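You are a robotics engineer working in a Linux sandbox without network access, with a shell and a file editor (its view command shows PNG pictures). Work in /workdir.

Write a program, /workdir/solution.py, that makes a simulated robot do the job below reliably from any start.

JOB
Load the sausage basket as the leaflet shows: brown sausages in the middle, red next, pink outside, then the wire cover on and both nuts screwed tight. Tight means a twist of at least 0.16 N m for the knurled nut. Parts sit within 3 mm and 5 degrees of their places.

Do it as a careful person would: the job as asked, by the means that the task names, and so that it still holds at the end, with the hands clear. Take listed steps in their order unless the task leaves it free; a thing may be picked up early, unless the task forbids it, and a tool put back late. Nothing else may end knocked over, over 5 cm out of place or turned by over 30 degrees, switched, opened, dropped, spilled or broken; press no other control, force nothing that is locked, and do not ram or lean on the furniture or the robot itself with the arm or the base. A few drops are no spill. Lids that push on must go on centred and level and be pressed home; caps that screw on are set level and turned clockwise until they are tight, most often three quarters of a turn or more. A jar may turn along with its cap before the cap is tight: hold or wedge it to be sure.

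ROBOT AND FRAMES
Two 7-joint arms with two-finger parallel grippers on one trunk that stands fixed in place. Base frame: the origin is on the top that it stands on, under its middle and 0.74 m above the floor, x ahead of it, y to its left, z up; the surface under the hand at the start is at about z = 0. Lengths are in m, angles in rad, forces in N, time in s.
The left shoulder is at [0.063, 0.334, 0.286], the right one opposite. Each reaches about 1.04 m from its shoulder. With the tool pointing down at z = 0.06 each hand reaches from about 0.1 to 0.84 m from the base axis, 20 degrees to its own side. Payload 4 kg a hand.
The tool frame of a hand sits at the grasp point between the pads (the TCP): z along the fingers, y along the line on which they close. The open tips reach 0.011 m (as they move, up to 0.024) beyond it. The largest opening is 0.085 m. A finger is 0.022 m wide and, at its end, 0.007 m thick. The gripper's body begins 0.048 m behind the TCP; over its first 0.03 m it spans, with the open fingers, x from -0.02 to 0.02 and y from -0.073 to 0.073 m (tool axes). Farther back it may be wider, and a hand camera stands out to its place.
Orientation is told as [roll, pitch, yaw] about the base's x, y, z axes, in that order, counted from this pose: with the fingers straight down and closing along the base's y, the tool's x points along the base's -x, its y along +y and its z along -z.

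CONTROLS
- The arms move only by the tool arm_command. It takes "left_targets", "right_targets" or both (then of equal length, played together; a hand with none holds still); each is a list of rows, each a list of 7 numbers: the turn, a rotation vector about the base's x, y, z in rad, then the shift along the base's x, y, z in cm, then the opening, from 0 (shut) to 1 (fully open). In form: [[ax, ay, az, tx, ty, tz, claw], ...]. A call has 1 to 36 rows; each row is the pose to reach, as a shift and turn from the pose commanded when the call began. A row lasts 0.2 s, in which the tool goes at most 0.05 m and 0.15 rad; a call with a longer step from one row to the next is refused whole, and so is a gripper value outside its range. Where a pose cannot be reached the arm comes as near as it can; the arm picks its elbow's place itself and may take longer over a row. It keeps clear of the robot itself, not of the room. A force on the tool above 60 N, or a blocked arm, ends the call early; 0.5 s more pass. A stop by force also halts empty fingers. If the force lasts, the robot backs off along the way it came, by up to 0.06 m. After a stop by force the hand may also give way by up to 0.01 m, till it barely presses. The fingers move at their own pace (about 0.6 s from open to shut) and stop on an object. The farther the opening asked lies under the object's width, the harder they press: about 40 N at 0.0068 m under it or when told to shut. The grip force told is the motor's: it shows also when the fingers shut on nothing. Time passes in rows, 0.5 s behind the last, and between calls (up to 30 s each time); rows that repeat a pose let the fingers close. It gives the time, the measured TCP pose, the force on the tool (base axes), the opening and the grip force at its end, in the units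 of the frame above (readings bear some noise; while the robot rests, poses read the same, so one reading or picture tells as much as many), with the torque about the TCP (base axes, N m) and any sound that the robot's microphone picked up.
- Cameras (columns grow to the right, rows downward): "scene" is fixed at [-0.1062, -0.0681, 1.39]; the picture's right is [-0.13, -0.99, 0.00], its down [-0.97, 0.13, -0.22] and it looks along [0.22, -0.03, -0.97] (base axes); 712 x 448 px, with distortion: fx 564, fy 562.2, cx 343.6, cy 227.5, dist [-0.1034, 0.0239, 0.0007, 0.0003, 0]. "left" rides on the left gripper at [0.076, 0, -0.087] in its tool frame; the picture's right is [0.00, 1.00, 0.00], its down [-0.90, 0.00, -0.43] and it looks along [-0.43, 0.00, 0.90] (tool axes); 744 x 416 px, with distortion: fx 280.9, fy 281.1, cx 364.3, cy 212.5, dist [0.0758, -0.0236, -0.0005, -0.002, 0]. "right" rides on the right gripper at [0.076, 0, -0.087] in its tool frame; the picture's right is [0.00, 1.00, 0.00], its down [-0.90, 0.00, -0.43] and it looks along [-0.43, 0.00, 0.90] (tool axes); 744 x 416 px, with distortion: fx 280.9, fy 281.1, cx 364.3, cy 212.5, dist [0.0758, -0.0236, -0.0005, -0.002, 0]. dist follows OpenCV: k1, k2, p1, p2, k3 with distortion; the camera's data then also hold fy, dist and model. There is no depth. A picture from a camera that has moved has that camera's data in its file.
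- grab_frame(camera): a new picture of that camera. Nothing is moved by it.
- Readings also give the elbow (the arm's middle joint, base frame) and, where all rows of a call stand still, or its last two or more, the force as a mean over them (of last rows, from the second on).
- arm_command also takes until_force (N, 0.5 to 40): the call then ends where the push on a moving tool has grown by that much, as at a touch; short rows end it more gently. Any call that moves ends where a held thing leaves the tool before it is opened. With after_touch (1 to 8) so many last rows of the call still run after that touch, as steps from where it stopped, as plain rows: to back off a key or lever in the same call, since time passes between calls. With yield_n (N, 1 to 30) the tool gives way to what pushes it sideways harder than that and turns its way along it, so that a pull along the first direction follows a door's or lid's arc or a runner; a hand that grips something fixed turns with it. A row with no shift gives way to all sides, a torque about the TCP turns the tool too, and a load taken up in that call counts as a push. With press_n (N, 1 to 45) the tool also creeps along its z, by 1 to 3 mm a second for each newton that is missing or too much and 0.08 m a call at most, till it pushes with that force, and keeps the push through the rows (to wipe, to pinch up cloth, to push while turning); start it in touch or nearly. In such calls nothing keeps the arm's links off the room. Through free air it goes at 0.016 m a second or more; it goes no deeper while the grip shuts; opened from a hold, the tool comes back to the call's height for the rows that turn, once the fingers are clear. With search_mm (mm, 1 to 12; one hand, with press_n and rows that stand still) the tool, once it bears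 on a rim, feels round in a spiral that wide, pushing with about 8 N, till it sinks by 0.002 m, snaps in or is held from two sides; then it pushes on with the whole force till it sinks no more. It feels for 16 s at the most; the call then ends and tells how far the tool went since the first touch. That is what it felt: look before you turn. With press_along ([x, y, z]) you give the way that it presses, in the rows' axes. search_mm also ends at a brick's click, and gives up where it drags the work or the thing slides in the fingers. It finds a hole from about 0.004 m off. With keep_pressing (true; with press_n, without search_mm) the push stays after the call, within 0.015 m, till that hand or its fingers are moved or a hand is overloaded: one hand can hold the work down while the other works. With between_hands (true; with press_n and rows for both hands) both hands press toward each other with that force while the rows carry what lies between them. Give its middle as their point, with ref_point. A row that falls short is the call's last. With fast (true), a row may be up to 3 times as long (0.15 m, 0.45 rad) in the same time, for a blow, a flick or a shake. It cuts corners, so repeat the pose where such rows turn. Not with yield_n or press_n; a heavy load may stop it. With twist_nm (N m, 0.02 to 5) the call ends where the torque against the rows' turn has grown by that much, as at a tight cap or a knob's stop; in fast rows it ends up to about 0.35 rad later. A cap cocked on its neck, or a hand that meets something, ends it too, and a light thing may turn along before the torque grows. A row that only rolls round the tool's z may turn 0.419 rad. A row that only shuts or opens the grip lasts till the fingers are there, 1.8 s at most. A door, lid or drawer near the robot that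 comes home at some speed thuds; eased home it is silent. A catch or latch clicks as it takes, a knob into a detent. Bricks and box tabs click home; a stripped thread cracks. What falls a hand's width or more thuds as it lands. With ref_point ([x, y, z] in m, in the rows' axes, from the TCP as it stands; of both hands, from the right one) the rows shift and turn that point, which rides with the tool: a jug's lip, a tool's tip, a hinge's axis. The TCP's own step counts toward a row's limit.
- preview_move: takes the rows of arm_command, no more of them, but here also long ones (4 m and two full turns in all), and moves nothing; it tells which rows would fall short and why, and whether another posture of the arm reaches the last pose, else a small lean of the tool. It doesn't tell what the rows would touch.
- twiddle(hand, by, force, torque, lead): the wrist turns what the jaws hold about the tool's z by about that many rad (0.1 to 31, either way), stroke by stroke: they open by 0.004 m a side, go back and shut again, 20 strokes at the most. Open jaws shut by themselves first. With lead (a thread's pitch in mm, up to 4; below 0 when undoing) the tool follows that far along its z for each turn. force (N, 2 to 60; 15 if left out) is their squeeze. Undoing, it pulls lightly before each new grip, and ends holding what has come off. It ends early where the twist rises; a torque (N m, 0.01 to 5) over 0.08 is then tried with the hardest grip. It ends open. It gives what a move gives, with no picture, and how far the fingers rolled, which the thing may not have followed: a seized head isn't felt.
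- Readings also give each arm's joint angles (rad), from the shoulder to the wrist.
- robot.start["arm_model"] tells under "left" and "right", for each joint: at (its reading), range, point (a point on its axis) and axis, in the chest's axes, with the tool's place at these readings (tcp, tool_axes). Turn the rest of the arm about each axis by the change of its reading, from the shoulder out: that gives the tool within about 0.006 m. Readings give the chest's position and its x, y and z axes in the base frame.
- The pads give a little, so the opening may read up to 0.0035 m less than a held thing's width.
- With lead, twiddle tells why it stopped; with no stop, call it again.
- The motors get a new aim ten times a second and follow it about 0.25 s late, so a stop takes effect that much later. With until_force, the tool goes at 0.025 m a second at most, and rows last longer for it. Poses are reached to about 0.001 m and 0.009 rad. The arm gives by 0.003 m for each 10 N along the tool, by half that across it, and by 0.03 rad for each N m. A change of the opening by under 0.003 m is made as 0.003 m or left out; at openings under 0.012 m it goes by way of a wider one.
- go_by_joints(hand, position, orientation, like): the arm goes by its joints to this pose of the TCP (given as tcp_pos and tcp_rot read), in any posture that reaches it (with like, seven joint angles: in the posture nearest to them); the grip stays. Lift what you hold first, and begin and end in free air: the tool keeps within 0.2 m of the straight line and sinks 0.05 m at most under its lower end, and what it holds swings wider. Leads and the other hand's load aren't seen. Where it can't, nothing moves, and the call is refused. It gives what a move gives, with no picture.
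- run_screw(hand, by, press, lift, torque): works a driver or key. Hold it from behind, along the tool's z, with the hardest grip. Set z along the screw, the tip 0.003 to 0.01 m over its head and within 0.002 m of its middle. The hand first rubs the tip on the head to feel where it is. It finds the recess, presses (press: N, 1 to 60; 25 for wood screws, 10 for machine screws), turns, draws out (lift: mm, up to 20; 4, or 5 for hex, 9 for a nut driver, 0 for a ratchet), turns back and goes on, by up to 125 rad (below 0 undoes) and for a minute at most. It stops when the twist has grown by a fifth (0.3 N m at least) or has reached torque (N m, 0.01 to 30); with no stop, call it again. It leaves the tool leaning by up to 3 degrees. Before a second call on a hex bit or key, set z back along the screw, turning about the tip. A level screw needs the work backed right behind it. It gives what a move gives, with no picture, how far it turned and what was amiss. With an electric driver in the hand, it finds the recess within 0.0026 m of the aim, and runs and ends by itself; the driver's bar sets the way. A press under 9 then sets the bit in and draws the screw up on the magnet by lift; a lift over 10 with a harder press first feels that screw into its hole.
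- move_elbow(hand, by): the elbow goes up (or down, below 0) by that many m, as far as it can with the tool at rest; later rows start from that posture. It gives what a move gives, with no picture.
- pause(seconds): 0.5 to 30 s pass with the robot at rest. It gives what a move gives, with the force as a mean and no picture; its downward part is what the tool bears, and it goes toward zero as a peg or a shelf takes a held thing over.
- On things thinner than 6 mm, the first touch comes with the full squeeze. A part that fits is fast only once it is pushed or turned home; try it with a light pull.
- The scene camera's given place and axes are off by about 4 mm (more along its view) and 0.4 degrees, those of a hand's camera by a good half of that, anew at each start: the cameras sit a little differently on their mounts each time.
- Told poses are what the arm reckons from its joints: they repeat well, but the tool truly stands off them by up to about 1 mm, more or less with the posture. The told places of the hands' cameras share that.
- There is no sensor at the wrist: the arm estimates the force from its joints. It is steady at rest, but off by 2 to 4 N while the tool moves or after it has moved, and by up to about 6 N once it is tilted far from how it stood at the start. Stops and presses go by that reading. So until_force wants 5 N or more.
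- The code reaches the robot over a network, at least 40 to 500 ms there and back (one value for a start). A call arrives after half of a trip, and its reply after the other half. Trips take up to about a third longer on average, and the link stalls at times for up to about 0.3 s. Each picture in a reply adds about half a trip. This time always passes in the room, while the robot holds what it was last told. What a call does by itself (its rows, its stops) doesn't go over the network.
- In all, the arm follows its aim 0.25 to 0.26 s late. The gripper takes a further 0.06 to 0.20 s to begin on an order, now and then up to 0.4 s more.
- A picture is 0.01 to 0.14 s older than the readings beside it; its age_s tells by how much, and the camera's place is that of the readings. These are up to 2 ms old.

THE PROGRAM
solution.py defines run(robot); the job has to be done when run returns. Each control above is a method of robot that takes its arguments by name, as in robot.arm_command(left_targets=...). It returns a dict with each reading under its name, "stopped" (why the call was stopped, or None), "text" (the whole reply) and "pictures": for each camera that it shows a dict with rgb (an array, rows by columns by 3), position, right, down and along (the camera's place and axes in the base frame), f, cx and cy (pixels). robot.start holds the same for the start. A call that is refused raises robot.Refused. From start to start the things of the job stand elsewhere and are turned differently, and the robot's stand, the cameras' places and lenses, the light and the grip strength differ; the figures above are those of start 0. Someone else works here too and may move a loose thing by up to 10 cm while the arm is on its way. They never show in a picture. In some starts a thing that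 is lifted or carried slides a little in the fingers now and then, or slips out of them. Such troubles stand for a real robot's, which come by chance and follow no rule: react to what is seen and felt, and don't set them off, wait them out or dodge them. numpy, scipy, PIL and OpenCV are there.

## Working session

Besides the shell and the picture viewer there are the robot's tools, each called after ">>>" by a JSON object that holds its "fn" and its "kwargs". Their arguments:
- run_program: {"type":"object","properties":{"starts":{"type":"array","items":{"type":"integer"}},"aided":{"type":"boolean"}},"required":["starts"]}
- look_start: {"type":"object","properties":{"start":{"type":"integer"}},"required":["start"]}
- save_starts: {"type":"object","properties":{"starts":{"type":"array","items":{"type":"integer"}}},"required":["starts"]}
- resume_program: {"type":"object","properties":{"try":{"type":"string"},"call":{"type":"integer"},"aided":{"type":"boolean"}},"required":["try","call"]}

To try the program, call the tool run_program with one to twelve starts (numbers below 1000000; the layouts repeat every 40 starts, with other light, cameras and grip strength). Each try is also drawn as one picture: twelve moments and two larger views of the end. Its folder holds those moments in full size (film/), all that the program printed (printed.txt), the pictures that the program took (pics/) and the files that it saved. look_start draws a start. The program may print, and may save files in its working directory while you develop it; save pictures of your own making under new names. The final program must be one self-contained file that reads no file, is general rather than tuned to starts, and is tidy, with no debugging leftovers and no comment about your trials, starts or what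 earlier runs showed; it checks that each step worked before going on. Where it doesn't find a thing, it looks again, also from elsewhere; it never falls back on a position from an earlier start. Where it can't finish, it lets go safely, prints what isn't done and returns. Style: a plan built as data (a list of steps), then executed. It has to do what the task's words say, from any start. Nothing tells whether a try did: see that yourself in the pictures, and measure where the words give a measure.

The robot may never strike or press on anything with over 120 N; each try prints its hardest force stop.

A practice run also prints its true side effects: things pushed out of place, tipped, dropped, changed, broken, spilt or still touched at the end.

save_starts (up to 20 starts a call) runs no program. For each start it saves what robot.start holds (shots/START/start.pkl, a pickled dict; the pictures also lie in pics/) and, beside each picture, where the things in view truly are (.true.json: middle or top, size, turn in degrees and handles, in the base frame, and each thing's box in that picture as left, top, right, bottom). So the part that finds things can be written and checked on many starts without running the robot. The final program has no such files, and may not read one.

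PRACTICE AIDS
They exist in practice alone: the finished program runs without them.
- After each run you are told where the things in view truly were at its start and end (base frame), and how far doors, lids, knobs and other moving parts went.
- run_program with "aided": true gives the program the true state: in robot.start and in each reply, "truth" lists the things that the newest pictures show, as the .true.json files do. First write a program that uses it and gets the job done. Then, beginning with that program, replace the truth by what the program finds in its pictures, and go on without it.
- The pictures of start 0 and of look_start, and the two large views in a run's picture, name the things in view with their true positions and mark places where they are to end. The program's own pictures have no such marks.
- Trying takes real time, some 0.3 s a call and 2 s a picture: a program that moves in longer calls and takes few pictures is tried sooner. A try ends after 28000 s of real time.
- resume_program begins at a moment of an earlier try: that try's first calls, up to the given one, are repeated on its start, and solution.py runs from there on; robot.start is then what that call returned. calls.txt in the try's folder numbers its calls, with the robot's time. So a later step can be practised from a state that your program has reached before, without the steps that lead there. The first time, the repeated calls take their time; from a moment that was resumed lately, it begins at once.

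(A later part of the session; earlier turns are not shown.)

```bash
cd /workdir; cat src/e_table.py src/f_body.py
```

```text
# ---------------------------------------------------------------- finding things

def unsupported(view, spots, on_board, blinds):
    """How ill the ground at some spots agrees with being a board, or else the bare table."""
    spots = spots * (1, 1, 0) + BOARD / 2 * Z
    blue = view.sample(view.materials["table"], view.project(spots))[view.sees(spots, blinds)]
    return np.mean(blue if on_board else 1 - blue) if len(blue) > 1 else 0


def odd_sausage(view, frame, blinds):
    """A sausage's low end needs bare table, a raised middle a board."""
    low = SAUSAGE_HALF * X * (1 if frame[2, 0] < 0 else -1)
    raised = carry(frame, low)[2] > SAUSAGE_RADIUS + BOARD / 2
    return 0.1 * unsupported(view, carry(frame, np.outer((0.017, -0.017), Y) + (0 if raised else low)), raised, blinds)


def odd_nut(view, frame, blinds):
    """The bore is dark in the face that shows. A nut's top is plain; upside down it shows the hub's ring."""
    place, upright, up = frame[:3, 3], frame[2, 2] > 0.9, unit(view.eye - frame[:3, 3]) @ frame[:3, 2]
    odd = 0.2 * unsupported(view, circle(place, 0.021, count=8)[:, 0], place[2] > NUT_HALF + 0.8 * BOARD, blinds)
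    bore, *beside = view.light(carry(frame, np.outer((0, 0.0052, -0.0052), Y) + np.sign(up) * NUT_HALF * Z))
    odd += 0.15 * (ramp(np.mean(beside) - bore, 0.3, 0.05) if abs(up) > 0.15 else 0.6)
    face = [circle((NUT_HALF if upright else NUT_WAIST) * Z, radius)[:, 0] for radius in np.linspace(0.0055, 0.009, 8)]
    face = carry(frame, np.stack(face, 1))
    face = face[view.sees(face, blinds).all(1)]
    if abs(frame[2, 2]) > 0.9 and len(face) > 10 and norm(place - view.eye) < 0.45:
        ring = ramp(np.median(np.ptp(view.light(face), axis=1)), 0.07, 0.17)
        odd += 0.25 * (ring if upright else 1 - ring)
    return odd + 0.04 * (not upright)


@dataclass
class Looks:
    """How one kind of thing shows in pictures."""
    outline: object
    material: str
    spread: tuple       # how far it is looked for: three shifts and three turns
    planes: tuple       # the heights at which a new one is sought; all but the first only at the basket
    turns: int          # at how many headings
    sides: tuple        # how far inside and outside of its outline the material is compared
    share: float        # how much of a new one must be in sight
    proof: float        # and how well that must agree
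    count: int = 1
    rests: tuple = ((0, 0),)    # how it can lie on the table or a board: (height, lean)
    seats: tuple = ()           # and how in the basket
    oddness: object = None      # what else in a picture speaks against a way to lie


NUT_LIES = ((NUT_HALF, 0), (NUT_RADIUS, np.pi / 2), (NUT_HALF, np.pi), (0.0104, 0.85))
SAUSAGE_LIES = ((SAUSAGE_RADIUS, 0), (SAUSAGE_RADIUS + BOARD, 0), (0.0173, 0.14), (0.0173, -0.14))
LOOKS = {kind: Looks(sausage_outline, kind, (0.01, 0.01, 0.006, 1e-4, 0.1, 0.15), (0.016, 0.04), 24, (0.005, 0.005),
                     0.8, 0.66, 2, SAUSAGE_LIES, ((SLOT_Z, 0),), odd_sausage) for kind in SAUSAGES}
LOOKS["nut"] = Looks(nut_outline, "brass", (0.01, 0.01, 0.005, 0.1, 0.1, 0.3), (0.01, 0.052, 0.03), 1, (0.003, 0.004),
                     0.7, 0.7, 2, tuple((z + under, lean) for under in (0, BOARD) for z, lean in NUT_LIES),
                     ((STARTED_NUT_Z, 0), (TIGHT_NUT_Z, 0)), odd_nut)
LOOKS["cover"] = Looks(cover_outline, "pale", (0.008, 0.008, 0.008, 0.05, 0.05, 0.05), (0.0, STUD_SHOULDER, 0.02), 90,
                       (0.001, 0.005), 0.6, 0.66, seats=((STUD_SHOULDER, 0),))
LOOKS["basket"] = Looks(basket_outline, "dark", (0.01, 0.01, 0.001, 0.005, 0.005, 0.05), (0.0,), 60, (0.003, 0.009), 0.5, 0.57)
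LEAFLET = Looks(leaflet_outline, "pale", (0.02, 0.02, 0.002, 0.003, 0.003, 0.05), (0.0,), 90, (0.01, 0.01), 0.4, 0.45)
CELL, FINE = 0.01, 0.0025
POOR, FAIR, GOOD = 0.33, 0.42, 0.85     # agreements at which a known thing is given up, kept, and beyond question


def laid(view, frame, height, yaw=0.0, lean=0.0):
    """The frame at a height that shows at the same place in the picture."""
    sight = frame[:3, 3] - view.eye
    return lying(*(view.eye + sight * (height - view.eye[2]) / sight[2]), heading(frame) + yaw, lean)


def refit(view, looks, frame, blinds, doubt=None, in_basket=False):
    """The best match near a frame. One picture tells depth poorly, so lying still or at rest goes before other poses."""
    def fit(start, spread, reach):
        tip = turn(1, leaning(start))
        found = match(view, lambda eye: looks.outline(eye @ tip) @ tip.T, looks.material, start @ pose(axes=tip.T),
                      np.minimum(looks.spread, spread), blinds, reach)
        return replace(found, frame=found.frame @ pose(axes=tip))

    def merit(found):
        odd = looks.oddness(view, found.frame, blinds) if looks.oddness and not in_basket else 0
        return found.agreement - odd - 0.2 * abs(found.frame[2, 0]) * (looks.material != "brass")

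    free = fit(frame, 1, looks.spread[0])
    if not free.share:
        return free
    slack = 0.0005 + 0.003 * norm(frame[:3, 3] - view.eye)
    options = [(merit(free) - (0.07 if in_basket else 0.15), free)]
    if doubt:
        doubt = max(doubt, 0.001) + slack / 2
        still = fit(frame, (doubt, doubt, slack / 2, 0.005, 0.005, doubt / 0.15), 0.004)
        options.append((merit(still), replace(still, doubt=free.doubt)))
    for height, lean in looks.seats if in_basket else looks.rests:
        fallen = abs(np.sin(lean)) > 0.5
        if abs(height - free.frame[2, 3]) > 0.015 or fallen and max(option[0] for option in options) > GOOD:
            continue
        for yaw in np.arange(8 if fallen else 1) * np.pi / 4:
            spread = (1, 1, slack, 0.005, 0.005 + 0.04 * (0 < abs(lean) < 0.5), 1)
            rest = fit(laid(view, free.frame, height, yaw, lean), spread, 0.006 if fallen else 0.003)
            tipped = bool(doubt) and abs(rest.frame[2, 2] - frame[2, 2]) > 0.2
            options.append((merit(rest) - 0.01 - 2 * abs(height - frame[2, 3]) - 0.08 * tipped, rest))
    return max(options, key=lambda option: option[0])[1]


def refit_held(view, looks, frame, blinds):
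    """The best match of a thing between the fingers, where it can only slide along the pads and swing."""
    def fit(start, slide, swing):
        spread = np.minimum(looks.spread, (slide, 0.0005, slide, 0.004, swing, 0.004))
        return match(view, looks.outline, looks.material, start, spread, blinds, 4 * slide)

    options = [(fit(frame, 0.0008, 0.004), 0), (fit(frame, 0.002, 0.004), 0.03), (fit(frame, 0.002, 0.15), 0.08)]
    options += [(fit(shifted(frame, -drop * Z), 0.0012, 0.004), 0.05) for drop in (0.004, 0.008, 0.012)]
    if max(found.agreement for found, _ in options) < FAIR:
        options += [(fit(moved(frame, (x, 0, z, 0, swing, 0)), 0.003, 0.15), 0.15)
                    for x, z, swing in itertools.product((-0.024, -0.008, 0.008, 0.024), (0, -0.01), (0, 0.25, -0.25))]
    return max(options, key=lambda option: option[0].agreement - option[1])[0]


def likely_frames(view, looks, cells, open_to_view, height, most):
    """The frames at which the picture, laid flat over the table's cells, fits a thing's outline best."""
    line = looks.outline(5 * Z)
    line = line[line[:, 0, 2] < 0.04]
    fine = grid(*(np.arange(cells[0, 0, i], cells[-1, -1, i], FINE) for i in (0, 1)), height + np.median(line[:, 0, 2]))
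    picture = np.minimum(np.atleast_3d(view.sample(view.materials[looks.material], view.project(fine)))[..., 0], 1)
    picture = cv2.GaussianBlur(picture * cv2.resize(open_to_view.astype(np.float32), picture.shape[::-1]), (0, 0), 0.7)
    half = int((norm(line[:, 0]).max() + looks.sides[1]) / FINE) + 2
    yaws, scores = np.linspace(-np.pi / 2, np.pi / 2, looks.turns, endpoint=False), []
    for yaw in yaws:
        kernel = np.zeros((2 * half + 1,) * 2, np.float32)
        for side, weight in ((-looks.sides[0], 1), (looks.sides[1], -1)):
            spots = (line[:, 0] + side * unit(line[:, 2] * (1, 1, 0))) @ turn(2, yaw).T
            np.add.at(kernel, tuple(np.rint(spots[:, :2] / FINE).astype(int).T + half), weight / len(line))
        scores.append(cv2.filter2D(picture, -1, kernel, borderType=cv2.BORDER_CONSTANT))
    best, which = np.max(scores, 0), np.argmax(scores, 0)
    peaks = np.argwhere((best == ndimage.maximum_filter(best, 13)) & (best > max(0.12, 0.5 * best.max() * (looks.count == 1))))
    return [lying(*fine[i, j, :2], height, yaws[which[i, j]]) for i, j in sorted(peaks, key=lambda p: -best[tuple(p)])[:most]]


def sausage_colour(view, frame, blinds):
    """Red shows best on the side toward the camera; pink and brown differ in how light their top is."""
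    eye, tones = carry(inverse(frame), view.eye), []
    for part in (1, 1 / 3):
        angles = part * np.arctan2(eye[1], eye[2]) + np.linspace(-0.5, 0.5, 7)
        spots = grid(np.linspace(-0.04, 0.04, 15), SAUSAGE_RADIUS * np.sin(angles), SAUSAGE_RADIUS * np.cos(angles))
        spots = carry(frame, spots[view.sees(carry(frame, spots), blinds)])
        if len(spots) < 50:
            return None
        tones.append(view.sample(view.tones, view.project(spots)))
    side, top = tones
    if np.percentile(side[:, 0], 65) > 0.47:
        return "red"
    return "pink" if np.percentile(top[:, 2] - top[:, 0], 70) > 0.12 else "brown"


def table_edge(view):
    """Where the table ends on the right, next to the fence."""
    ys = np.arange(-1.2, -0.3, 0.005)
    blue = view.sample(view.materials["table"], view.project(grid(np.arange(-0.05, 0.7, 0.01), ys, 0.0)))
    return ys[ndimage.correlate1d(blue.mean(0), [-1] * 10 + [0] + [1] * 10).argmax()]


class Table:
    """What is known of the table and the things on it."""

    def __init__(self, scene):
        self.edge, self.things = table_edge(scene), []
        self.leaflet = Thing("leaflet", None, doubt=0.02)
        self.cells = grid(np.arange(-0.06, 0.68, CELL), self.edge + np.arange(0, 0.88, CELL), 0.0)
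        self.bare = np.zeros(self.cells.shape[:2], bool)
        self.interest = np.zeros(self.bare.shape)     # how much each cell is worth a look
        self.middle = np.array([0.25, self.edge + 0.36, 0])
        self.wonder(self.middle, 0.4)

    @property
    def basket(self):
        return next((thing for thing in self.things if thing.kind == "basket"), None)

    def of(self, kind):
        return [thing for thing in self.things if thing.kind == kind and not thing.lost]

    def missing(self):
        return [kind for kind in ("basket", "cover", *SAUSAGES, "nut") if len(self.of(kind)) < LOOKS[kind].count]

    def tall(self):
        return tall_things(self.edge, self.leaflet.frame)

    def solids(self, but=None):
        return [solid for thing in self.things if thing is not but for solid in thing.solids()]

    def blinds(self, thing, but=()):
        """What the things hide of one of them."""
        others = [solid for other in self.things if other not in (thing, *but) and not other.lost for solid in other.blinds()]
        return others + (thing.blinds()[:1] if thing.kind == "cover" else [])

    def in_basket(self, thing):
        basket = self.basket
        return thing.kind != "basket" and bool(basket) and (abs(carry(inverse(basket.frame), thing.place)) < (0.14, 0.05, 0.07)).all()

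    def riders(self):
        """The things in and on the basket."""
        return [thing for thing in self.things if self.in_basket(thing) and not thing.held]

    def pinned(self):
        """The things that are held in the basket by others."""
        riders = self.riders()
        kinds = SAUSAGES * any(thing.kind == "cover" for thing in riders) + ("cover",) * any(thing.turned for thing in riders)
        return [thing for thing in riders if thing.kind in kinds]

    def wonder(self, place, radius):
        """Makes the cells round a place, and less so all others, worth a look."""
        self.interest = np.maximum(self.interest, 0.03 + ramp(norm((self.cells - place)[..., :2]), radius + 0.05, radius))

    def lose(self, thing):
        """Forgets where a thing is; the basket is kept, for what lies in it."""
        thing.lost = True
        self.wonder(thing.place, 0.12)
        self.things = [other for other in self.things if not other.lost or other.kind == "basket"]

    def update(self, view, blinds, inspection=False):
        """Takes in a picture of a hand's camera: follows the known things, and seeks the missing ones.

        What is placed already goes with the basket, and is only judged anew at an inspection.
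        """
        open_to_view = self.chart(view, blinds, 0.62)
        blinds = blinds + self.tall()
        for thing in self.things:
            thing.seen = False
        for kinds in (("basket",), ("cover",), (*SAUSAGES, "nut")):
            for thing in [thing for kind in kinds for thing in self.of(kind) if not thing.held and (inspection or not thing.placed)]:
                if thing not in self.pinned() and not (thing in self.riders() and self.basket.lost):
                    self.follow(view, thing, blinds)
            for kind in kinds:
                self.seek(view, kind, open_to_view, blinds)
        self.interest[open_to_view & (norm(self.cells - view.eye) < 0.5) & ~view.dazzled(self.cells)] *= 0.1

    def overlook(self, scene, blinds):
        """Seeks missing sausages in the scene camera's picture, which is first lined up with the basket."""
        blinds = blinds + self.tall()
        for basket in self.of("basket"):
            found = refit(scene, LOOKS["basket"], basket.frame, blinds + self.blinds(basket))
            if found.agreement > FAIR and found.share > 0.3:
                scene.frame = shifted(scene.frame, basket.place - found.frame[:3, 3])
        for kind in SAUSAGES:
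            self.seek(scene, kind, scene.sees(self.cells + 0.015 * Z, blinds), blinds)

    def chart(self, view, blinds, farthest):
        """Finds the leaflet and notes where the table is bare; gives the cells that are open to view."""
        near = (norm(self.cells - view.eye) < farthest) & (unit(view.eye - self.cells)[..., 2] > 0.45)
        open_to_view, leaflet = near & view.sees(self.cells + 0.015 * Z, blinds), self.leaflet
        starts = [leaflet.frame] if leaflet.frame is not None else [
            start for start in likely_frames(view, LEAFLET, self.cells, open_to_view, 0.0, 12)
            if start[0, 0] > 0.9 and start[0, 3] > 0.38 and start[1, 3] < self.edge + 0.65]
        for found in sorted((refit(view, LEAFLET, start, blinds) for start in starts), key=lambda found: -found.agreement):
            if found.agreement > LEAFLET.proof and found.share > LEAFLET.share and found.doubt < leaflet.doubt:
                leaflet.frame, leaflet.doubt = found.frame, found.doubt
                break
        open_to_view &= view.sees(self.cells + 0.015 * Z, self.tall())
        clear = open_to_view & view.sees(self.cells, blinds + self.solids(), 0.005)
        self.bare[clear] = view.sample(view.materials["table"], view.project(self.cells))[clear] > 0.4
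        return open_to_view

    def follow(self, view, thing, blinds):
        """Corrects a known thing's frame, or gives it up if it is plainly not there."""
        looks, blinds = LOOKS[thing.kind], blinds + self.blinds(thing)
        found = refit(view, looks, thing.frame, blinds, thing.doubt, self.in_basket(thing))
        thing.dazzled = view.dazzled(thing.place[None])[0]
        steepness, shift = unit(view.eye - thing.place)[2], norm(found.frame[:3, 3] - thing.place)
        plain = found.share > 0.6 * looks.share and found.doubt < 0.004 and steepness > 0.4
        if found.agreement > FAIR and found.share > 0.1 and shift < 0.003 + 2 * thing.doubt * plain \
                or found.agreement > looks.proof and plain:
            thing.seen = found.doubt < 0.004
            if found.doubt < 2 * max(thing.doubt, 0.001) or shift > 3 * found.doubt:
                self.settle(thing, found)
            if thing.kind in SAUSAGES and plain and not thing.placed and steepness > 0.6:
                thing.colours += (sausage_colour(view, thing.frame, blinds),)
                thing.kind = max((thing.kind, *SAUSAGES), key=thing.colours.count)
        elif plain and (found.agreement < POOR or shift > 0.003 + 2 * thing.doubt) and not (thing.turned or thing.dazzled):
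            self.lose(thing)

    def settle(self, thing, found):
        """Gives a thing a new frame; what lies in the basket goes along with it."""
        for rider in self.riders() if thing is self.basket else ():
            rider.frame = found.frame @ inverse(thing.frame) @ rider.frame
        thing.frame, thing.doubt, thing.seen, thing.lost = found.frame, found.doubt, True, False

    def seek(self, view, kind, open_to_view, blinds):
        """Adds the things of a kind that the picture shows and that are not yet known."""
        looks = LOOKS[kind]
        for height in looks.planes:
            if kind not in self.missing() or not open_to_view.any() or height > looks.planes[0] and not self.riders():
                return
            for start in likely_frames(view, looks, self.cells, open_to_view, height, 5 * looks.count ** 2):
                if (kind in self.missing() and not self.taken(view, kind, start)
                        and (height == looks.planes[0] or norm(start[:3, 3] - self.basket.place) < 0.16)):
                    self.admit(view, Thing(kind, start), blinds)

    def taken(self, view, kind, frame):
        """Whether what shows at a frame is a thing that is known already."""
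        others = [solid for thing in self.things if thing.kind != "basket" for solid in thing.blinds()[:1]]
        return LOOKS[kind].count > 1 and struck(view.eye, frame[None, :3, 3], others, beyond=0.06)[0]

    def admit(self, view, thing, blinds):
        """Takes a thing for real if its outline and its colour are borne out."""
        looks, old = LOOKS[thing.kind], self.basket if thing.kind == "basket" else None
        riders = self.riders() if old else []
        if old and abs(wrap(heading(thing.frame) - heading(old.frame))) > np.pi / 2:
            thing.frame = thing.frame @ lying(0, 0, 0, np.pi)
        blinds = blinds + self.blinds(thing, riders)
        blinds += [solid for rider in riders for solid in Thing(rider.kind, thing.frame @ inverse(old.frame) @ rider.frame).blinds()]
        found = refit(view, looks, thing.frame, blinds, None, self.in_basket(thing))
        if found.agreement > POOR:
            found = refit(view, looks, laid(view, found.frame, thing.place[2]), blinds, None, self.in_basket(thing))
        if (found.agreement < looks.proof or found.share < looks.share * (0.6 if riders else 1) or found.doubt > 0.005 * max(view.eye[2], 1)
                or self.taken(view, thing.kind, found.frame)
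                or thing.kind in SAUSAGES and sausage_colour(view, found.frame, blinds) != thing.kind):
            return
        self.settle(old or thing, found)
        self.things += [] if old else [thing]
        if thing.kind == "nut" and self.in_basket(thing):
            on_stud = norm(abs(carry(inverse(self.basket.frame), thing.place)[:2]) - (STUD_X, 0)) < 0.004
            thing.turned = START_TURN if on_stud else None
        for other in self.of("brown") if thing.kind == "cover" else ():
            if not other.held and other not in self.riders() and distance(other.place, thing.solids()[1:]) < 0.02:
                self.lose(other)    # that was the cover's wooden handle

    def free_spots(self, thing, lie):
        """Goals on bare table with room round them, the nearest to the basket first."""
        random, room = np.random.default_rng(0), ndimage.distance_transform_edt(np.pad(self.bare, 1))[1:-1, 1:-1] * CELL
        balls = np.array(GRIPS[thing.kind].outline, float)[:, :3]
        solids, spots = self.solids(thing) + TRUNK + self.tall(), []
        for cell in random.permutation(self.cells[room > 0.03])[:1500]:
            frame = lying(*cell[:2], lie[0], random.uniform(0, 2 * np.pi), lie[1])
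            points = carry(frame, np.vstack([balls, balls * (1, 0, 1)]))
            under = ndimage.map_coordinates(room, ((points - self.cells[0, 0]) / CELL).T[:2], order=1)
            if under.min() > 0.03 and cell[1] < self.edge + 0.7 and distance(points, solids).min() > 0.03:
                spots.append(Goal(frame))
        return sorted(spots, key=lambda spot: norm(spot.frame[:3, 3] - self.basket.place - 0.1 * X))[:200:5]

# ---------------------------------------------------------------- moving

class Body:
    """The robot's controls, in terms of poses."""

    def __init__(self, robot):
        self.robot, self.reply = robot, robot.start
        self.aims = {hand: self.tool(hand) for hand in HANDS}     # the poses last commanded
        self.asked = dict.fromkeys(HANDS, FULL_OPENING)
        self.random = np.random.default_rng(0)

    def joints(self, hand):
        return np.array(self.reply[hand + "_joint angles"])

    def tool(self, hand):
        return pose(self.reply[hand + "_tcp_pos"], Rotation.from_euler("xyz", self.reply[hand + "_tcp_rot"]).as_matrix() @ DOWN)

    def opening(self, hand):
        return self.reply[hand + "_opening"]

    def upward_force(self, hand):
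        return self.reply[hand + "_ft_force"][2]

    def solids(self):
        return TRUNK + [solid for hand in HANDS for solid in ARMS[hand].solids(self.joints(hand))]

    def call(self, control, **arguments):
        """Runs a control and tells why it was stopped, if it was."""
        try:
            self.reply = getattr(self.robot, control)(**arguments)
        except self.robot.Refused as refusal:
            raise Trouble(f"{control} was refused: {refusal}") from None
        return self.reply["stopped"]

    def travel(self, hand, goal, space):
        """Goes to a posture by short joint moves along a clear route."""
        arm, here = ARMS[hand], self.joints(hand)
        for via in space.route(here, goal, self.random):
            for joints in np.linspace(here, via, int(abs(via - here)[:6].max() / 0.9) + 2)[1:]:
                tool = arm.tool(joints)
                stop = self.call("go_by_joints", hand=hand, position=tool[:3, 3].tolist(), like=joints.tolist(),
                                 orientation=Rotation.from_matrix(tool[:3, :3] @ DOWN).as_euler("xyz").tolist())
                self.aims[hand] = self.tool(hand) if stop else tool
                if stop or norm(arm.balls(self.joints(hand))[0] - arm.balls(joints)[0]).max() > 0.03:
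                    raise Trouble(stop or "the arm came to another posture")
            here = via

    def follow(self, hand, tools, opening=None, **options):
        """Sets the fingers, then goes through the poses, one a row; tells why it was stopped, if it was."""
        here = self.aims[hand]
        if opening not in (None, self.asked[hand]):
            self.asked[hand], tools = opening, [here, *tools]
        if not tools:
            return None
        rows = [[*Rotation.from_matrix(tool[:3, :3] @ here[:3, :3].T).as_rotvec().tolist(),
                 *(100 * (tool[:3, 3] - here[:3, 3])).tolist(), float(self.asked[hand] / FULL_OPENING)] for tool in tools]
        stop = self.call("arm_command", **{hand + "_targets": rows}, **options)
        self.aims[hand] = self.tool(hand) if stop else tools[-1]
        return stop

    def line(self, hand, tool, step):
        """Poses from the one last commanded to the tool pose, at most a step apart."""
        here = self.aims[hand]
        spin, shift = Rotation.from_matrix(tool[:3, :3] @ here[:3, :3].T).as_rotvec(), tool[:3, 3] - here[:3, 3]
        count = int(max(norm(shift) / step, norm(spin) / 0.1)) + 1
        return [pose(here[:3, 3] + shift * f, Rotation.from_rotvec(spin * f).as_matrix() @ here[:3, :3])
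                for f in np.linspace(0, 1, count + 1)[1:]]

    def move(self, hand, tool, step=0.02):
        """Goes straight through free air, and corrects if the pose reads wrong."""
        for within in (0.0012, 0.0018, 0.003):
            stop = self.follow(hand, self.line(hand, tool, step) + [tool])
            if stop:
                raise Trouble(stop)
            if norm(self.tool(hand)[:3, 3] - tool[:3, 3]) < within:
                return
            self.aims[hand] = self.tool(hand)
        raise Trouble("the hand did not come to its pose")

    def lower(self, hand, tool, force):
        """Goes slowly down to the pose or to a touch; tells how far above the pose the hand is.

        The force reading wavers, so a stop far above the pose is only believed the second time.
        """
        for _ in range(2):
            stop = self.follow(hand, self.line(hand, tool, 0.003), until_force=force)
            short = self.tool(hand)[2, 3] - tool[2, 3]
            if stop:
                self.aims[hand] = shifted(tool, short * Z)
            if not stop or short < 0.0035:
                break
        return short

    def fingers(self, hand, opening):
        self.follow(hand, [], opening)
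```

```bash
cd /workdir; sed -n 1,270p src/g_job.py
```

```text
# ---------------------------------------------------------------- the job

SWEEPS = (3.0, 2.0, 1.4, 1.0, 0.6)      # strokes at a nut, as far as the room allows
RUN_DOWN, MOST_TURN = 6.2 * 2 * np.pi, 8 * 2 * np.pi
TIGHT_TWIST = 0.2
NUDGES = 0.0011 * np.array([(0, 0, 0), (1, 0, 0), (-1, 0, 0), (0, 1, 0), (0, -1, 0), (2, 0, 0), (-2, 0, 0)])
LEEWAYS = (0.0013, 0.0018, 0.002)       # how far from its seat a thing may seem, in the mean of one, two or more looks
SURVEY_HEIGHTS, MOST_TRIES = (0.3, 0.38, 0.38) * 2, 15


@dataclass
class Hold:
    hand: str
    thing: Thing
    in_hand: np.ndarray     # the thing's frame in the tool frame


class Job:
    def __init__(self, robot):
        self.robot, self.body, self.hold = robot, Body(robot), None
        self.mounts, self.random = dict.fromkeys(HANDS), np.random.default_rng(0)
        self.step, self.tries, self.done = None, Counter(), False
        scene = View(robot.start["pictures"]["scene"])
        self.table = Table(scene)
        self.rests = rest_postures(self.table.edge)
        for hand in HANDS:
            self.look(hand, robot.start)
        if self.table.leaflet.frame is None:
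            self.table.chart(scene, self.body.solids(), 2.0)

    # ---- looking

    def look(self, hand, reply=None, inspection=False):
        """Takes in a picture of a hand's camera: where the things are, and how the held one sits in the fingers."""
        body, hold = self.body, self.hold
        picture = (reply or self.robot.grab_frame(camera=hand))["pictures"][hand]
        tool, opening = body.tool(hand), body.opening(hand)
        if self.mounts[hand] is None and not hold:
            self.mounts[hand] = true_mount(picture, tool, opening)
        view = View(picture, None if self.mounts[hand] is None else tool @ self.mounts[hand])
        blinds = own_blinds(hand, body.joints(hand), tool, opening, body.joints(other_hand(hand)))
        if hold:
            handle = Thing("cover", tool @ hold.in_hand).blinds()[:1] if hold.thing.kind == "cover" else []
            found = refit_held(view, LOOKS[hold.thing.kind], tool @ hold.in_hand, blinds + handle)
            if found.agreement > POOR:
                hold.in_hand = inverse(tool) @ found.frame
            hold.thing.frame = tool @ hold.in_hand
        self.table.update(view, blinds, inspection)

    def vantage(self, points, weights, height, shunned=None):
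        """Takes a hand to where its camera, about that high, shows the most of some weighted points."""
        body, hold, picture = self.body, self.hold, self.robot.start["pictures"]["left"]
        weights, views, ways = weights / weights.sum(), [], []
        lens = inverse(Body(self.robot).tool("left")) @ Camera(picture).frame

        def gain(tool, blinds):
            camera = Camera(picture, tool @ lens)
            return weights @ (camera.sees(points, blinds + self.table.tall(), 0.01) & (norm(points - camera.eye) < 1.3 * height))

        for aim in self.random.choice(points, 300, p=weights):
            axes = turn(2, self.random.uniform(0, 2 * np.pi)) @ turn(1, self.random.uniform(-0.2, 0.6)) @ DOWN
            sight = axes @ unit(Z - 0.2 * X)
            tool = pose(aim + sight * height / sight[2] - axes @ lens[:3, 3], axes)
            views.append((gain(tool, TRUNK + [box(tool, (-0.011, -0.06, -0.08), (0.011, 0.06, 0.015))]), tool))
        for (seen, tool), hand in itertools.product(sorted(views, key=lambda view: -view[0]), [hold.hand] if hold else HANDS):
            if sum(way[1] == hand for way in ways) < 8 and seen > max([way[0] for way in ways] + [0]):
                space = self.space(hand, body.opening(hand), self.load(hand))
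                found = min(space.hand_gap(tool), tool[2, 3] - 0.1) > 0.035 and space.posture([tool])
                if found and found[0] < 1.5:
                    rest = self.rests[other_hand(hand)]
                    effort = norm(found[1] - body.joints(hand)) + norm(rest - body.joints(other_hand(hand)))
                    seen = min(seen, gain(tool, own_blinds(hand, found[1], tool, body.opening(hand), rest)))
                    ways.append((seen - 0.05 * found[0] - 0.02 * effort - 0.4 * (hand == shunned), hand, found[1]))
        if not ways:
            raise Trouble("no place to look from")
        _, hand, joints = max(ways, key=lambda way: way[0])
        self.travel(hand, joints)
        return hand

    def survey(self, kinds):
        """Looks from new places till all things of these kinds are found; in the end with all cameras in turn."""
        table, heights, hand = self.table, list(SURVEY_HEIGHTS), None
        cells = table.cells[::2, ::2].reshape(-1, 3) + 0.015 * Z
        while set(kinds) & set(table.missing()):
            if not heights:
                table.wonder(table.middle, 0.4)
                raise Trouble("not found: " + ", ".join(table.missing()))
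            late = len(heights) <= 4
            weights = table.interest[::2, ::2].ravel() * (distance(cells, table.tall() + TRUNK) > 0.015)
            hand = self.vantage(cells, weights + 1e-9, heights.pop(), hand if late else None)
            self.look(hand)
            if late and set(table.missing()) & set(SAUSAGES):
                table.overlook(View(self.robot.grab_frame(camera="scene")["pictures"]["scene"]), self.body.solids())

    def inspect(self, plan):
        """Looks at the basket from above, and notes what lies in its seat."""
        points = carry(self.table.basket.frame, grid(np.linspace(-0.14, 0.14, 9), np.linspace(-0.06, 0.06, 5), 0.03)).reshape(-1, 3)
        self.look(self.vantage(points, np.ones(len(points)), 0.29), inspection=True)
        for step in plan if self.table.basket.seen else ():
            for thing in [thing for thing in self.table.of(step.kind) if thing.seen and step.check is sits]:
                offsets = tuple((thing.place - goal.frame[:3, 3])[:2] for goal in self.seats(step) if lies_at(thing, goal))
                thing.offsets = offsets and thing.offsets + offsets
                leeway = LEEWAYS[:len(thing.offsets)]
                thing.placed = bool(offsets) and (thing.placed or norm(np.mean(thing.offsets, 0)) < leeway[-1])

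    # ---- moving

    def load(self, hand):
        hold = self.hold
        return GRIPS[hold.thing.kind].load(hold.in_hand) if hold and hold.hand == hand else ()

    def space(self, hand, opening, load=()):
        """The room for planning a hand's work, with the other arm at rest."""
        return Space(hand, self.table.tall(), self.rests[other_hand(hand)], opening, load)

    def travel(self, hand, joints):
        """Takes one hand to a posture, after the other has gone to rest."""
        body = self.body
        for who, goal in ((other_hand(hand), self.rests[other_hand(hand)]), (hand, joints)):
            if abs(body.joints(who) - goal).max() > (0.02 if who == hand else 0.15):
                space = Space(who, self.table.tall(), body.joints(other_hand(who)), body.opening(who), self.load(who))
                body.travel(who, goal, space)
        if self.hold:
            self.check_hold()

    def rise(self):
        """Brings both hands up from among the things."""
        body = self.body
        for hand in HANDS:
            if body.tool(hand)[2, 3] < 0.115:
                near = shifted(body.tool(hand), 0.025 * Z)
                back = max(0.125 - near[2, 3], 0) / near[2, 2] * near[:3, 2]
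                body.follow(hand, body.line(hand, near, 0.01))
                body.follow(hand, body.line(hand, shifted(near, back), 0.02))

    # ---- choosing

    def way_to_take(self, hand, things, tool, bound=np.inf, sweep=0.0, skew=SKEWS[0]):
        grip = GRIPS[things[0].kind]
        yaws = sorted({yaw + side * skew[0] for yaw in grip.yaws for side in (1, -1)})
        fingers = hand_balls(skew[1] or grip.ready)
        fingers[:, :3] = carry(tool, fingers[:, :3])
        return easiest_reach(self.space(hand, skew[1] or grip.ready), [(t, t.frame, self.table.solids(t)) for t in things],
                             tool, variants_of(yaws, grip.rolls, fingers, grip.floor), self.body.joints(hand), bound, sweep)

    def way_to_put(self, hand, thing, goals, tool, bound=np.inf):
        grip, small, on_basket = GRIPS[thing.kind], self.table.solids(thing), bool(goals[0].base)
        variants = variants_of(grip.yaws, grip.rolls[:3 if on_basket else 1])
        return easiest_reach(self.space(hand, grip.release), [(goal, goal.frame, small) for goal in goals], tool, variants,
                             self.body.joints(hand), bound, START_TURN if thing.kind == "nut" and on_basket else 0.0)

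    def transfer(self, things, goals, bound=np.inf, skew=SKEWS[0]):
        """The easiest hand and way to take one of the things so that it can be put at one of the goals."""
        grip, best = GRIPS[things[0].kind], None
        lean = leaning(things[0].frame) if things[0].fallen else 0
        pitches = dict.fromkeys(pitch + side * lean for pitch in PITCHES for side in (1, -1))
        for shift, pitch, hand in itertools.product(grip.shifts, pitches, HANDS):
            cost, tool = 30 * abs(shift), grip.tool(pitch, shift)
            put = self.way_to_put(hand, things[0], goals, tool, bound - cost)
            take = put and self.way_to_take(hand, things, tool, bound - cost - put.cost, skew=skew)
            if take:
                best, bound = (hand, take), cost + put.cost + take.cost
        return best

    # ---- handling

    def come_to(self, hand, reach):
        """Brings the open fingers down round a thing, looking twice on the way; gives the approach."""
        thing, kind, body = reach.target, reach.target.kind, self.body
        planned = reach.tool_at(thing.frame)
        body.fingers(hand, reach.opening)
        self.travel(hand, reach.joints)
        for afar in (True, False):
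            self.look(hand)
            if afar and not (thing.seen or thing.turned or thing.dazzled):
                self.table.lose(thing)
            tools = approach(reach.tool_at(thing.frame))
            if thing.lost or thing.kind != kind or apart(tools[2], planned):
                raise Trouble(f"the {kind} is not where it was")
            body.move(hand, tools[1])
        short = body.lower(hand, tools[2], 8)
        if short > 0.005:
            raise Trouble(f"something is in the fingers' way at the {kind}")
        if short > 0.0011:      # the tips may bear on a board, which they would drag along as they shut
            body.follow(hand, [shifted(tools[2], (short + 0.001) * Z)])
        return tools

    def take(self, hand, reach):
        thing, body = reach.target, self.body
        tools = self.come_to(hand, reach)
        body.fingers(hand, GRIPS[thing.kind].squeeze)
        in_hand = inverse(body.tool(hand)) @ thing.frame @ pose(axes=reach.variant[:3, :3])
        in_hand[1, 3] = 0
        self.hold, thing.held, thing.placed, thing.offsets = Hold(hand, thing, in_hand), True, False, ()
        self.check_hold()
        body.move(hand, tools[1], step=0.01)
        body.move(hand, tools[0])

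    def check_hold(self):
        hold, grip = self.hold, GRIPS[self.hold.thing.kind]
        if abs(self.body.opening(hold.hand) - grip.width) > 0.002:
            self.table.lose(self.unhand())
            self.body.fingers(hold.hand, grip.ready)
            raise Trouble(f"the {hold.thing.kind} is not in the fingers")

    def unhand(self):
        """Notes that the held thing stays where the hand has it."""
        thing, frame = self.hold.thing, self.body.tool(self.hold.hand) @ self.hold.in_hand
        thing.frame = lying(*frame[:3, 3], heading(frame), np.round(leaning(frame) / (np.pi / 2)) * np.pi / 2)
        thing.doubt, thing.held, self.hold = 0.003, False, None
        return thing

    def bring(self, goals):
        """Carries the held thing to just above the easiest of the goals; gives its Reach, or None if there is none."""
        hold, body = self.hold, self.body
        for _ in range(3):
            reach = self.way_to_put(hold.hand, hold.thing, goals, inverse(hold.in_hand))
            if not reach:
                return None
            planned = reach.tool_at(reach.target.frame)
            self.travel(hold.hand, reach.joints)
            if not apart(self.aim(reach), planned):
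                body.move(hold.hand, approach(reach.tool_at(reach.target.frame))[1])
                return reach
        raise Trouble("the goal keeps changing")

    def aim(self, reach):
        """Looks, and gives the tool pose that puts the held thing at its goal."""
        self.check_hold()
        base, known = reach.target.base, list(self.table.things)
        self.look(self.hold.hand)
        if base.lost if base else known != self.table.things:
            raise Trouble("things at the goal are not where they were")
        reach.tool = inverse(self.hold.in_hand)
        return reach.tool_at(reach.target.frame)

    def let_go(self):
        hand = self.hold.hand
        self.withdraw(hand, GRIPS[self.unhand().kind])

    def withdraw(self, hand, grip):
        body = self.body
        body.fingers(hand, grip.release)
        tools = approach(body.aims[hand])
        body.move(hand, tools[1], step=0.01)
        body.fingers(hand, grip.ready)
        body.move(hand, tools[0])

    def spots_for(self, thing):
        """Free spots for each way in which a thing may be laid down, the most upright first."""
        lies = NUT_LIES[:3] if thing.kind == "nut" else LOOKS[thing.kind].rests[:1]
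        return filter(None, (self.table.free_spots(thing, lie) for lie in lies))

    def set_down(self, spots=None):
        """Puts the held thing on a free spot of the table."""
        hand, thing = self.hold.hand, self.hold.thing
        if not spots:
            attempt(self.survey, LOOKS)
            if not self.hold:
                raise Trouble(f"the {thing.kind} is gone from the fingers")
        reach = next(filter(None, map(self.bring, [spots] if spots else self.spots_for(thing))), None)
        if not reach:
            raise Trouble(f"no free spot for the {thing.kind}")
        self.body.lower(hand, shifted(reach.tool_at(reach.target.frame), -0.002 * Z), 6)
        self.let_go()
        self.look(hand)

    def fit(self, reach):
```

```bash
cd /workdir; sed -n 271,510p src/g_job.py; cat src/dev_log.py src/dev_truth.py src/exp8.py
```

```text
        """Lowers the held thing into its seat, aiming anew until it goes home."""
        hold, body = self.hold, self.body
        for nudge in NUDGES:
            tool = shifted(self.aim(reach), (reach.target.frame @ reach.variant)[:3, :3] @ nudge)
            if apart(approach(tool)[1], body.tool(hold.hand)):
                raise Trouble("the goal has changed")
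            body.move(hold.hand, shifted(tool, 0.02 * Z))
            short = body.lower(hold.hand, shifted(tool, -0.002 * Z), 6) - 0.002
            self.check_hold()
            if short < 0.004 and (hold.thing.kind != "nut" or self.start_thread()):
                return True
            body.move(hold.hand, approach(tool)[1], step=0.005)
        return False

    def start_thread(self):
        """Turns the nut a little on the stud, and tries with a light pull whether the thread has caught."""
        hand, body = self.hold.hand, self.body
        start, force = body.aims[hand], body.upward_force(hand)
        centre = (start @ self.hold.in_hand)[:3, 3]
        end = screwed(start, centre, START_TURN)
        body.follow(hand, stroke(shifted(start, -0.001 * Z), centre, 0, START_TURN))
        body.follow(hand, body.line(hand, shifted(end, 0.004 * Z), 0.002))
        pulls = force - body.upward_force(hand), STIFFNESS * (body.aims[hand] - body.tool(hand))[2, 3]
        if np.mean(pulls) > 4.5:
            self.hold.thing.turned = START_TURN
            body.follow(hand, [end])
            return True
        body.follow(hand, stroke(shifted(start, 0.004 * Z), centre, START_TURN, 0))
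        return False

    # ---- the steps

    def seats(self, step):
        return [Goal(seat, self.table.basket) for seat in step.seats]

    def open_seats(self, step):
        return [goal for goal in self.seats(step) if not any(step.check(t, goal) for t in self.table.of(step.kind))]

    def loose(self, step):
        return [t for t in self.table.of(step.kind) if not any(step.check(t, goal) for goal in self.seats(step))]

    def put_on(self, step):
        """Fills one of the step's open seats; what lies astray in the basket or has fallen over is seen to first."""
        table, goals = self.table, self.open_seats(step)
        strays = [thing for thing in table.riders() if not (thing.placed or thing.turned or thing in table.pinned())]
        if self.hold and (self.hold.thing.kind != step.kind or strays):
            return self.set_down()
        if not self.hold:
            things = (strays + [thing for thing in self.loose(step) if thing.fallen])[:1] or self.loose(step)
            goals = goals if things[0].kind == step.kind else []
            way = goals and not things[0].fallen and self.transfer(things, goals)
            if not way:
                return self.relay(things, goals)
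            self.take(*way)
        reach = self.bring(goals)
        if reach and self.fit(reach):
            self.let_go()
        else:
            self.set_down()

    def relay(self, things, goals):
        """Moves a thing to a free spot, as upright as one grip allows, and best to one from which the goals are in reach."""
        kind = things[0].kind
        attempt(self.survey, LOOKS)
        for skew, spots in itertools.product(SKEWS if kind in SAUSAGES else SKEWS[:1], self.spots_for(things[0])):
            way = self.transfer(things, spots, skew=skew)
            if not way:
                continue
            for spot in spots if goals else ():
                better = self.transfer([Thing(kind, spot.frame)], goals, 3) and self.transfer(things, [spot], skew=skew)
                if better:
                    way, spots = better, [spot]
                    break
            self.take(*way)
            return self.set_down(spots)
        raise Trouble(f"no hand gets at the {kind}")

    def tighten(self, step):
        """Tightens one nut with the hand that has the most room to turn."""
        nut, grip = self.loose(step)[0], GRIPS["nut"]
        bound, way = np.inf, None
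        for sweep, pitch, hand in itertools.product(SWEEPS, PITCHES, HANDS):
            cost = 2 / sweep + 0.75 * abs(pitch)
            reach = self.way_to_take(hand, [nut], grip.tool(pitch), bound - cost, sweep)
            if reach:
                bound, way = cost + reach.cost, (hand, reach)
        if not way:
            raise Trouble("no hand can turn the nut")
        hand, reach = way
        start = self.come_to(hand, reach)[2]
        try:
            self.screw_down(hand, nut, start, reach.sweep)
        finally:
            self.withdraw(hand, grip)

    def screw_down(self, hand, nut, start, sweep):
        """Runs the nut down, feels twice in a row for the twist, and ends with a stroke in which the fingers slip."""
        body, grip, angle, stops = self.body, GRIPS["nut"], 0.0, 0
        space = self.space(hand, grip.release)
        while not nut.tight:
            if angle:
                body.follow(hand, stroke(start, nut.place, angle, 0), grip.release)
            body.fingers(hand, grip.squeeze)
            if abs(body.opening(hand) - grip.width) > 0.002:
                self.table.lose(nut)
                raise Trouble("the nut is not on its stud")
            if nut.turned > MOST_TURN or space.link_gap(body.joints(hand)) < 0.005:
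                raise Trouble("the nut did not come tight")
            running, feeling = nut.turned < RUN_DOWN, nut.turned >= RUN_DOWN and stops < 2
            angle = min(sweep, max(RUN_DOWN - nut.turned, 0.5) if running else 1.0)
            stop = body.follow(hand, stroke(start, nut.place, 0, angle), **{"twist_nm": TIGHT_TWIST} if feeling else {})
            if stop and not feeling:
                raise Trouble(stop)
            if stop:
                angle = wrap(heading(start) - heading(body.tool(hand)))
            if running:
                sunk = -NUT_LEAD * angle / (2 * np.pi) * Z
                start, nut.frame = shifted(start, sunk), shifted(nut.frame, sunk)
            nut.turned, nut.tight, stops = nut.turned + max(angle, 0.1), stops == 2, stops + 1 if stop else 0

    # ---- the whole

    def next_step(self, plan):
        """The first step that is not done, or None. What seems to lie askew in the basket is looked at again."""
        self.survey(["basket"])
        for _ in () if self.hold else LEEWAYS:
            self.survey([step.kind for step in self.undone(plan)[:1]])
            self.inspect(plan)
            if self.table.basket.seen and all(thing.placed or thing.turned for thing in self.table.riders()):
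                break
        steps = self.undone(plan)[:1]
        self.survey(["basket"] + [step.kind for step in steps if not self.hold])
        return steps[0] if steps else None

    def advance(self, plan):
        """Makes one try at the first step that is not done."""
        self.step = self.next_step(plan)
        self.done = self.step is None
        if self.step:
            self.step.action(self, self.step)

    def undone(self, plan):
        return [step for step in plan if not self.table.of("basket") or self.open_seats(step)]

    def recover(self):
        """After a trouble: keeps what is well held, lets go of all else, and brings the hands up."""
        if self.hold and self.hold.thing.turned:
            attempt(self.let_go)
        if self.hold:
            attempt(self.check_hold)
        for hand in () if self.hold else HANDS:
            self.body.fingers(hand, max(self.body.asked[hand], GRIPS["nut"].release))
        self.rise()

    def finish(self):
        """Lays down what is still held, and takes both arms to rest."""
        if self.hold:
            self.set_down()
        for hand in HANDS:
            self.travel(hand, self.rests[hand])


def own_blinds(hand, joints, tool, opening, other_joints):
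    """What the robot itself hides from a hand's camera."""
    return finger_blinds(tool, opening) + TRUNK + ARMS[hand].solids(joints)[:2] + ARMS[other_hand(hand)].solids(other_joints)


def stroke(tool, centre, first, last):
    """The poses of a clockwise turn about a nut, between two angles."""
    return [screwed(tool, centre, a) for a in np.linspace(first, last, int(abs(last - first) / 0.135) + 2)[1:]]


def apart(a, b):
    """Whether two poses differ so much that a way planned for one does not serve for the other."""
    return norm(a[:3, 3] - b[:3, 3]) > 0.018 or abs(a[:3, :3] - b[:3, :3]).max() > 0.25


def lies_at(thing, goal):
    off = inverse(goal.frame) @ thing.frame
    return norm(off[:2, 3]) < 0.004 and abs(off[2, 3]) < 0.004 and norm(off[1:3, 0]) < 0.07


def sits(thing, goal):
    return thing.placed and lies_at(thing, goal)


def is_started(nut, goal):
    return nut.turned is not None and norm((nut.place - goal.frame[:3, 3])[:2]) < 0.02


def is_tight(nut, goal):
    return is_started(nut, goal) and nut.tight


@dataclass(eq=False)
class Step:
    name: str
    kind: str
    seats: list     # frames on the basket
    action: object
    check: object


def slots(x):
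    return [lying(side * x, 0, SLOT_Z, np.pi / 2) for side in (1, -1)]


STUDS = [lying(side * STUD_X, 0, STARTED_NUT_Z, 0) for side in (1, -1)]
PLAN = [
    Step("brown sausages in the middle", "brown", slots(0.019), Job.put_on, sits),
    Step("red sausages next to them", "red", slots(0.057), Job.put_on, sits),
    Step("pink sausages outside", "pink", slots(0.095), Job.put_on, sits),
    Step("wire cover on the studs", "cover", [lying(0, 0, STUD_SHOULDER, 0)], Job.put_on, sits),
    Step("nuts started on the studs", "nut", STUDS, Job.put_on, is_started),
    Step("nuts screwed tight", "nut", STUDS, Job.tighten, is_tight),
]


def attempt(action, *arguments):
    """Tells whether the action went through without a trouble."""
    try:
        action(*arguments)
    except Trouble as trouble:
        print(trouble)
        return False
    return True


def run(robot):
    job = Job(robot)
    attempt(job.survey, LOOKS)
    while not job.done and job.tries[job.step] < MOST_TRIES:
        if not attempt(job.advance, PLAN):
            attempt(job.recover)
        job.tries[job.step] += 1
    attempt(job.finish)
    for step in job.undone(PLAN):
        print("Not done:", step.name)

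import pickle,time,builtins
np.set_printoptions(precision=1,suppress=True,linewidth=220)
def LOG(*a):
    open('log.txt','a').write(' '.join(str(round(float(x),4) if isinstance(x,(float,np.floating)) else x) for x in a)+'\n')
def print(*a):
    LOG('PRINT',*a); builtins.print(f"[{_S['job'].body.reply['time']:.0f}s]" if _S.get('job') else '',*a)
_S=dict(n=0,truth=[],rec=[])
class _Robot:
    def __init__(s,r): s.r=r; s.start=r.start; s.Refused=r.Refused; _S['truth']=r.start.get('truth',[]); _S['rec'].append(('start',None,{k:v for k,v in r.start.items()}))
    def __getattr__(s,name):
        def f(**k):
            try: rep=getattr(s.r,name)(**k)
            except s.Refused as e: _S['rec'].append((name,k,str(e))); raise
            keep=dict(rep)
            if name=='grab_frame':
                _S['truth']=rep.get('truth',[]); _S['n']+=1
            else: keep.pop('pictures',None); keep.pop('truth',None)
            _S['rec'].append((name,k,keep)); 
            if rep.get('stopped'): LOG('   stop',name,rep['stopped'][:70])
            return rep
        return f
def _err(t,truth):
    c=[u for u in truth if u.kind==t.kind or u.kind in SAUSAGES and t.kind in SAUSAGES]
    u=min(c,key=lambda u:norm(u.place-t.place),default=None)
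    if u is None or norm(u.place-t.place)>0.03: return f'{t.kind}?'
    e=(t.place-u.place)*1000; a=np.degrees(wrap(heading(t.frame)-heading(u.frame),np.pi))
    return f"{t.kind[:2]}{'*' if t.held else ''}{'' if u.kind==t.kind else '!='+u.kind}({e[0]:.1f},{e[1]:.1f},{e[2]:.1f}"+('' if t.kind=='nut' else f',{a:.1f}°')+')'
def _wrap(cls,name,after=None,before=None):
    f=getattr(cls,name)
    def g(self,*a,**k):
        if before: before(self,*a,**k)
        r=f(self,*a,**k)
        if after: after(self,r,*a,**k)
        return r
    setattr(cls,name,g)
def _look(job,r,hand,reply=None,inspection=False):
    _S['job']=job; truth=to_things(_S['truth'])[0]; eye=job.body.tool(hand)[:3,3]
    near=[t for t in job.table.things if t.seen and (t.kind in('basket','cover') or norm(t.place-eye)<0.2 and norm((t.place-eye)[:2])<0.07) or t.held]
    LOG(f"  look{_S['n']} {hand[0]} t{job.body.reply['time']:.0f} z{eye[2]:.2f} miss{job.table.missing()}",*([_err(t,truth) for t in near] if truth else [t.kind[:2] for t in near]))
    if truth and job.hold:
        u=min(truth,key=lambda u:norm(u.place-job.hold.thing.place)); _S['ih']=carry(inverse(job.body.tool(hand)),u.place)*1000
        if norm(_S['ih']-_S['ih0'])>2.2: LOG('  SLID',_S['ih']-_S['ih0'],'tilt',u.tilt)
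_wrap(Job,'look',_look)
_wrap(Table,'lose',before=lambda T,t:LOG('  LOSE',t.kind,t.place*1000))
_wrap(Job,'take',lambda j,r,hand,reach:LOG('take',hand,reach.target.kind,'open',j.body.opening(hand),'F',j.body.reply[hand+'_grip_force'],'cost',round(reach.cost,1),'pitch',round(-reach.tool[0,2],2)))
_wrap(Job,'take',lambda j,r,hand,reach:_S.update(ih0=j.hold.in_hand[:3,3]*1000))
_wrap(Job,'relay',before=lambda j,things,goals:print('relay',things[0].kind))
_wrap(Job,'set_down',before=lambda j,*a:print('set_down',j.hold.thing.kind))
_wrap(Body,'lower',lambda b,r,hand,tool,force:LOG('  lower short',round(r*1000,1)))
_wrap(Job,'start_thread',lambda j,r:LOG('  thread',r))
def _insp(j,r,plan):
    B=j.table.basket; LOG('inspect',*[f"{t.kind[:2]}{carry(inverse(B.frame),t.place)*1000}" +'P'*int(t.placed) for t in j.table.riders() if t not in j.table.pinned()])
_wrap(Job,'inspect',_insp)
_rh=refit_held
def refit_held(view,looks,frame,blinds):
    m=_rh(view,looks,frame,blinds); d=inverse(frame)@m.frame; LOG('  held a',round(m.agreement,2),'s',round(m.share,2),d[:3,3]*1000,round(np.degrees(d[0,2]),1)); return m
_wd=Job.withdraw
_wrap(Job,'withdraw',before=lambda j,hand,grip:LOG('withdraw',[(round(t.turned/6.283,2),t.tight) for t in j.table.of('nut') if t.turned]))
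_run=run
def run(robot):
    t0=time.process_time()
    try: _run(_Robot(robot))
    finally:
        pickle.dump(_S['rec'],open('rec.pkl','wb')); print('looks',_S['n'],'cpu',round(time.process_time()-t0))

KIND={'beef sausage':'brown','chorizo sausage':'red','pork sausage':'pink','knurled nut':'nut','wire cover':'cover','sausage basket':'basket'}
def to_things(T):
    out=[];leaf=[]
    for t in T:
        k=KIND.get(t['name']); c=t['centre']; a=np.radians(t['yaw'])
        if t['name']=='leaflet': leaf.append(lying(c[0],c[1],0,a+np.pi/2)@lying(-0.095,0,0,0))
        if not k: continue
        if k in('cover','basket'): f=lying(c[0],c[1],c[2]-t['size'][2]/2,a)
        elif k=='nut': f=lying(*c,0)
        else: f=lying(*c,a+np.pi/2)
        th=Thing(k,f); th.tilt=t['tilt']; out.append(th)
    return out,leaf

def _run(robot):
    job=Job(robot); attempt(job.survey,LOOKS); T=job.table; body=job.body; rng=np.random.default_rng(1)
    def report(tag):
        LOG('==',tag,'t',round(body.reply['time']),'known',[(t.place*1000,round(np.degrees(leaning(t.frame)))) for t in T.of('nut')],'true',[(t.place*1000,t.tilt) for t in to_things(_S['truth'])[0] if t.kind=='nut'])
    goals=job.seats(PLAN[4])
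    for i in range(5):
        try:
            job.survey(['nut'])
            n=min(T.of('nut'),key=lambda t:norm(t.place-T.basket.place))
            way=job.transfer([n],goals); hand=way[0]; job.take(*way)
            t=body.aims[hand]; a=rng.choice([-0.4,0.5,0.3]) if i else 0
            body.move(hand,pose(t[:3,3],t[:3,:3]@turn(1,a)@turn(0,0.2*(i%2))) if abs(leaning(t@pose(axes=turn(1,a)@DOWN)))<0.9 else t)
            body.fingers(hand,0.04); T.lose(job.unhand())
        except Trouble as e:
            print(e); attempt(job.recover)
        for k in range(6):
            try:
                job.survey(['nut']); report('found')
                F=[t for t in T.of('nut') if t.fallen]
                if not F: break
                job.relay(F[:1],goals); report('relayed')
            except Trouble as e:
                print(e); attempt(job.recover)
    attempt(job.finish)
```

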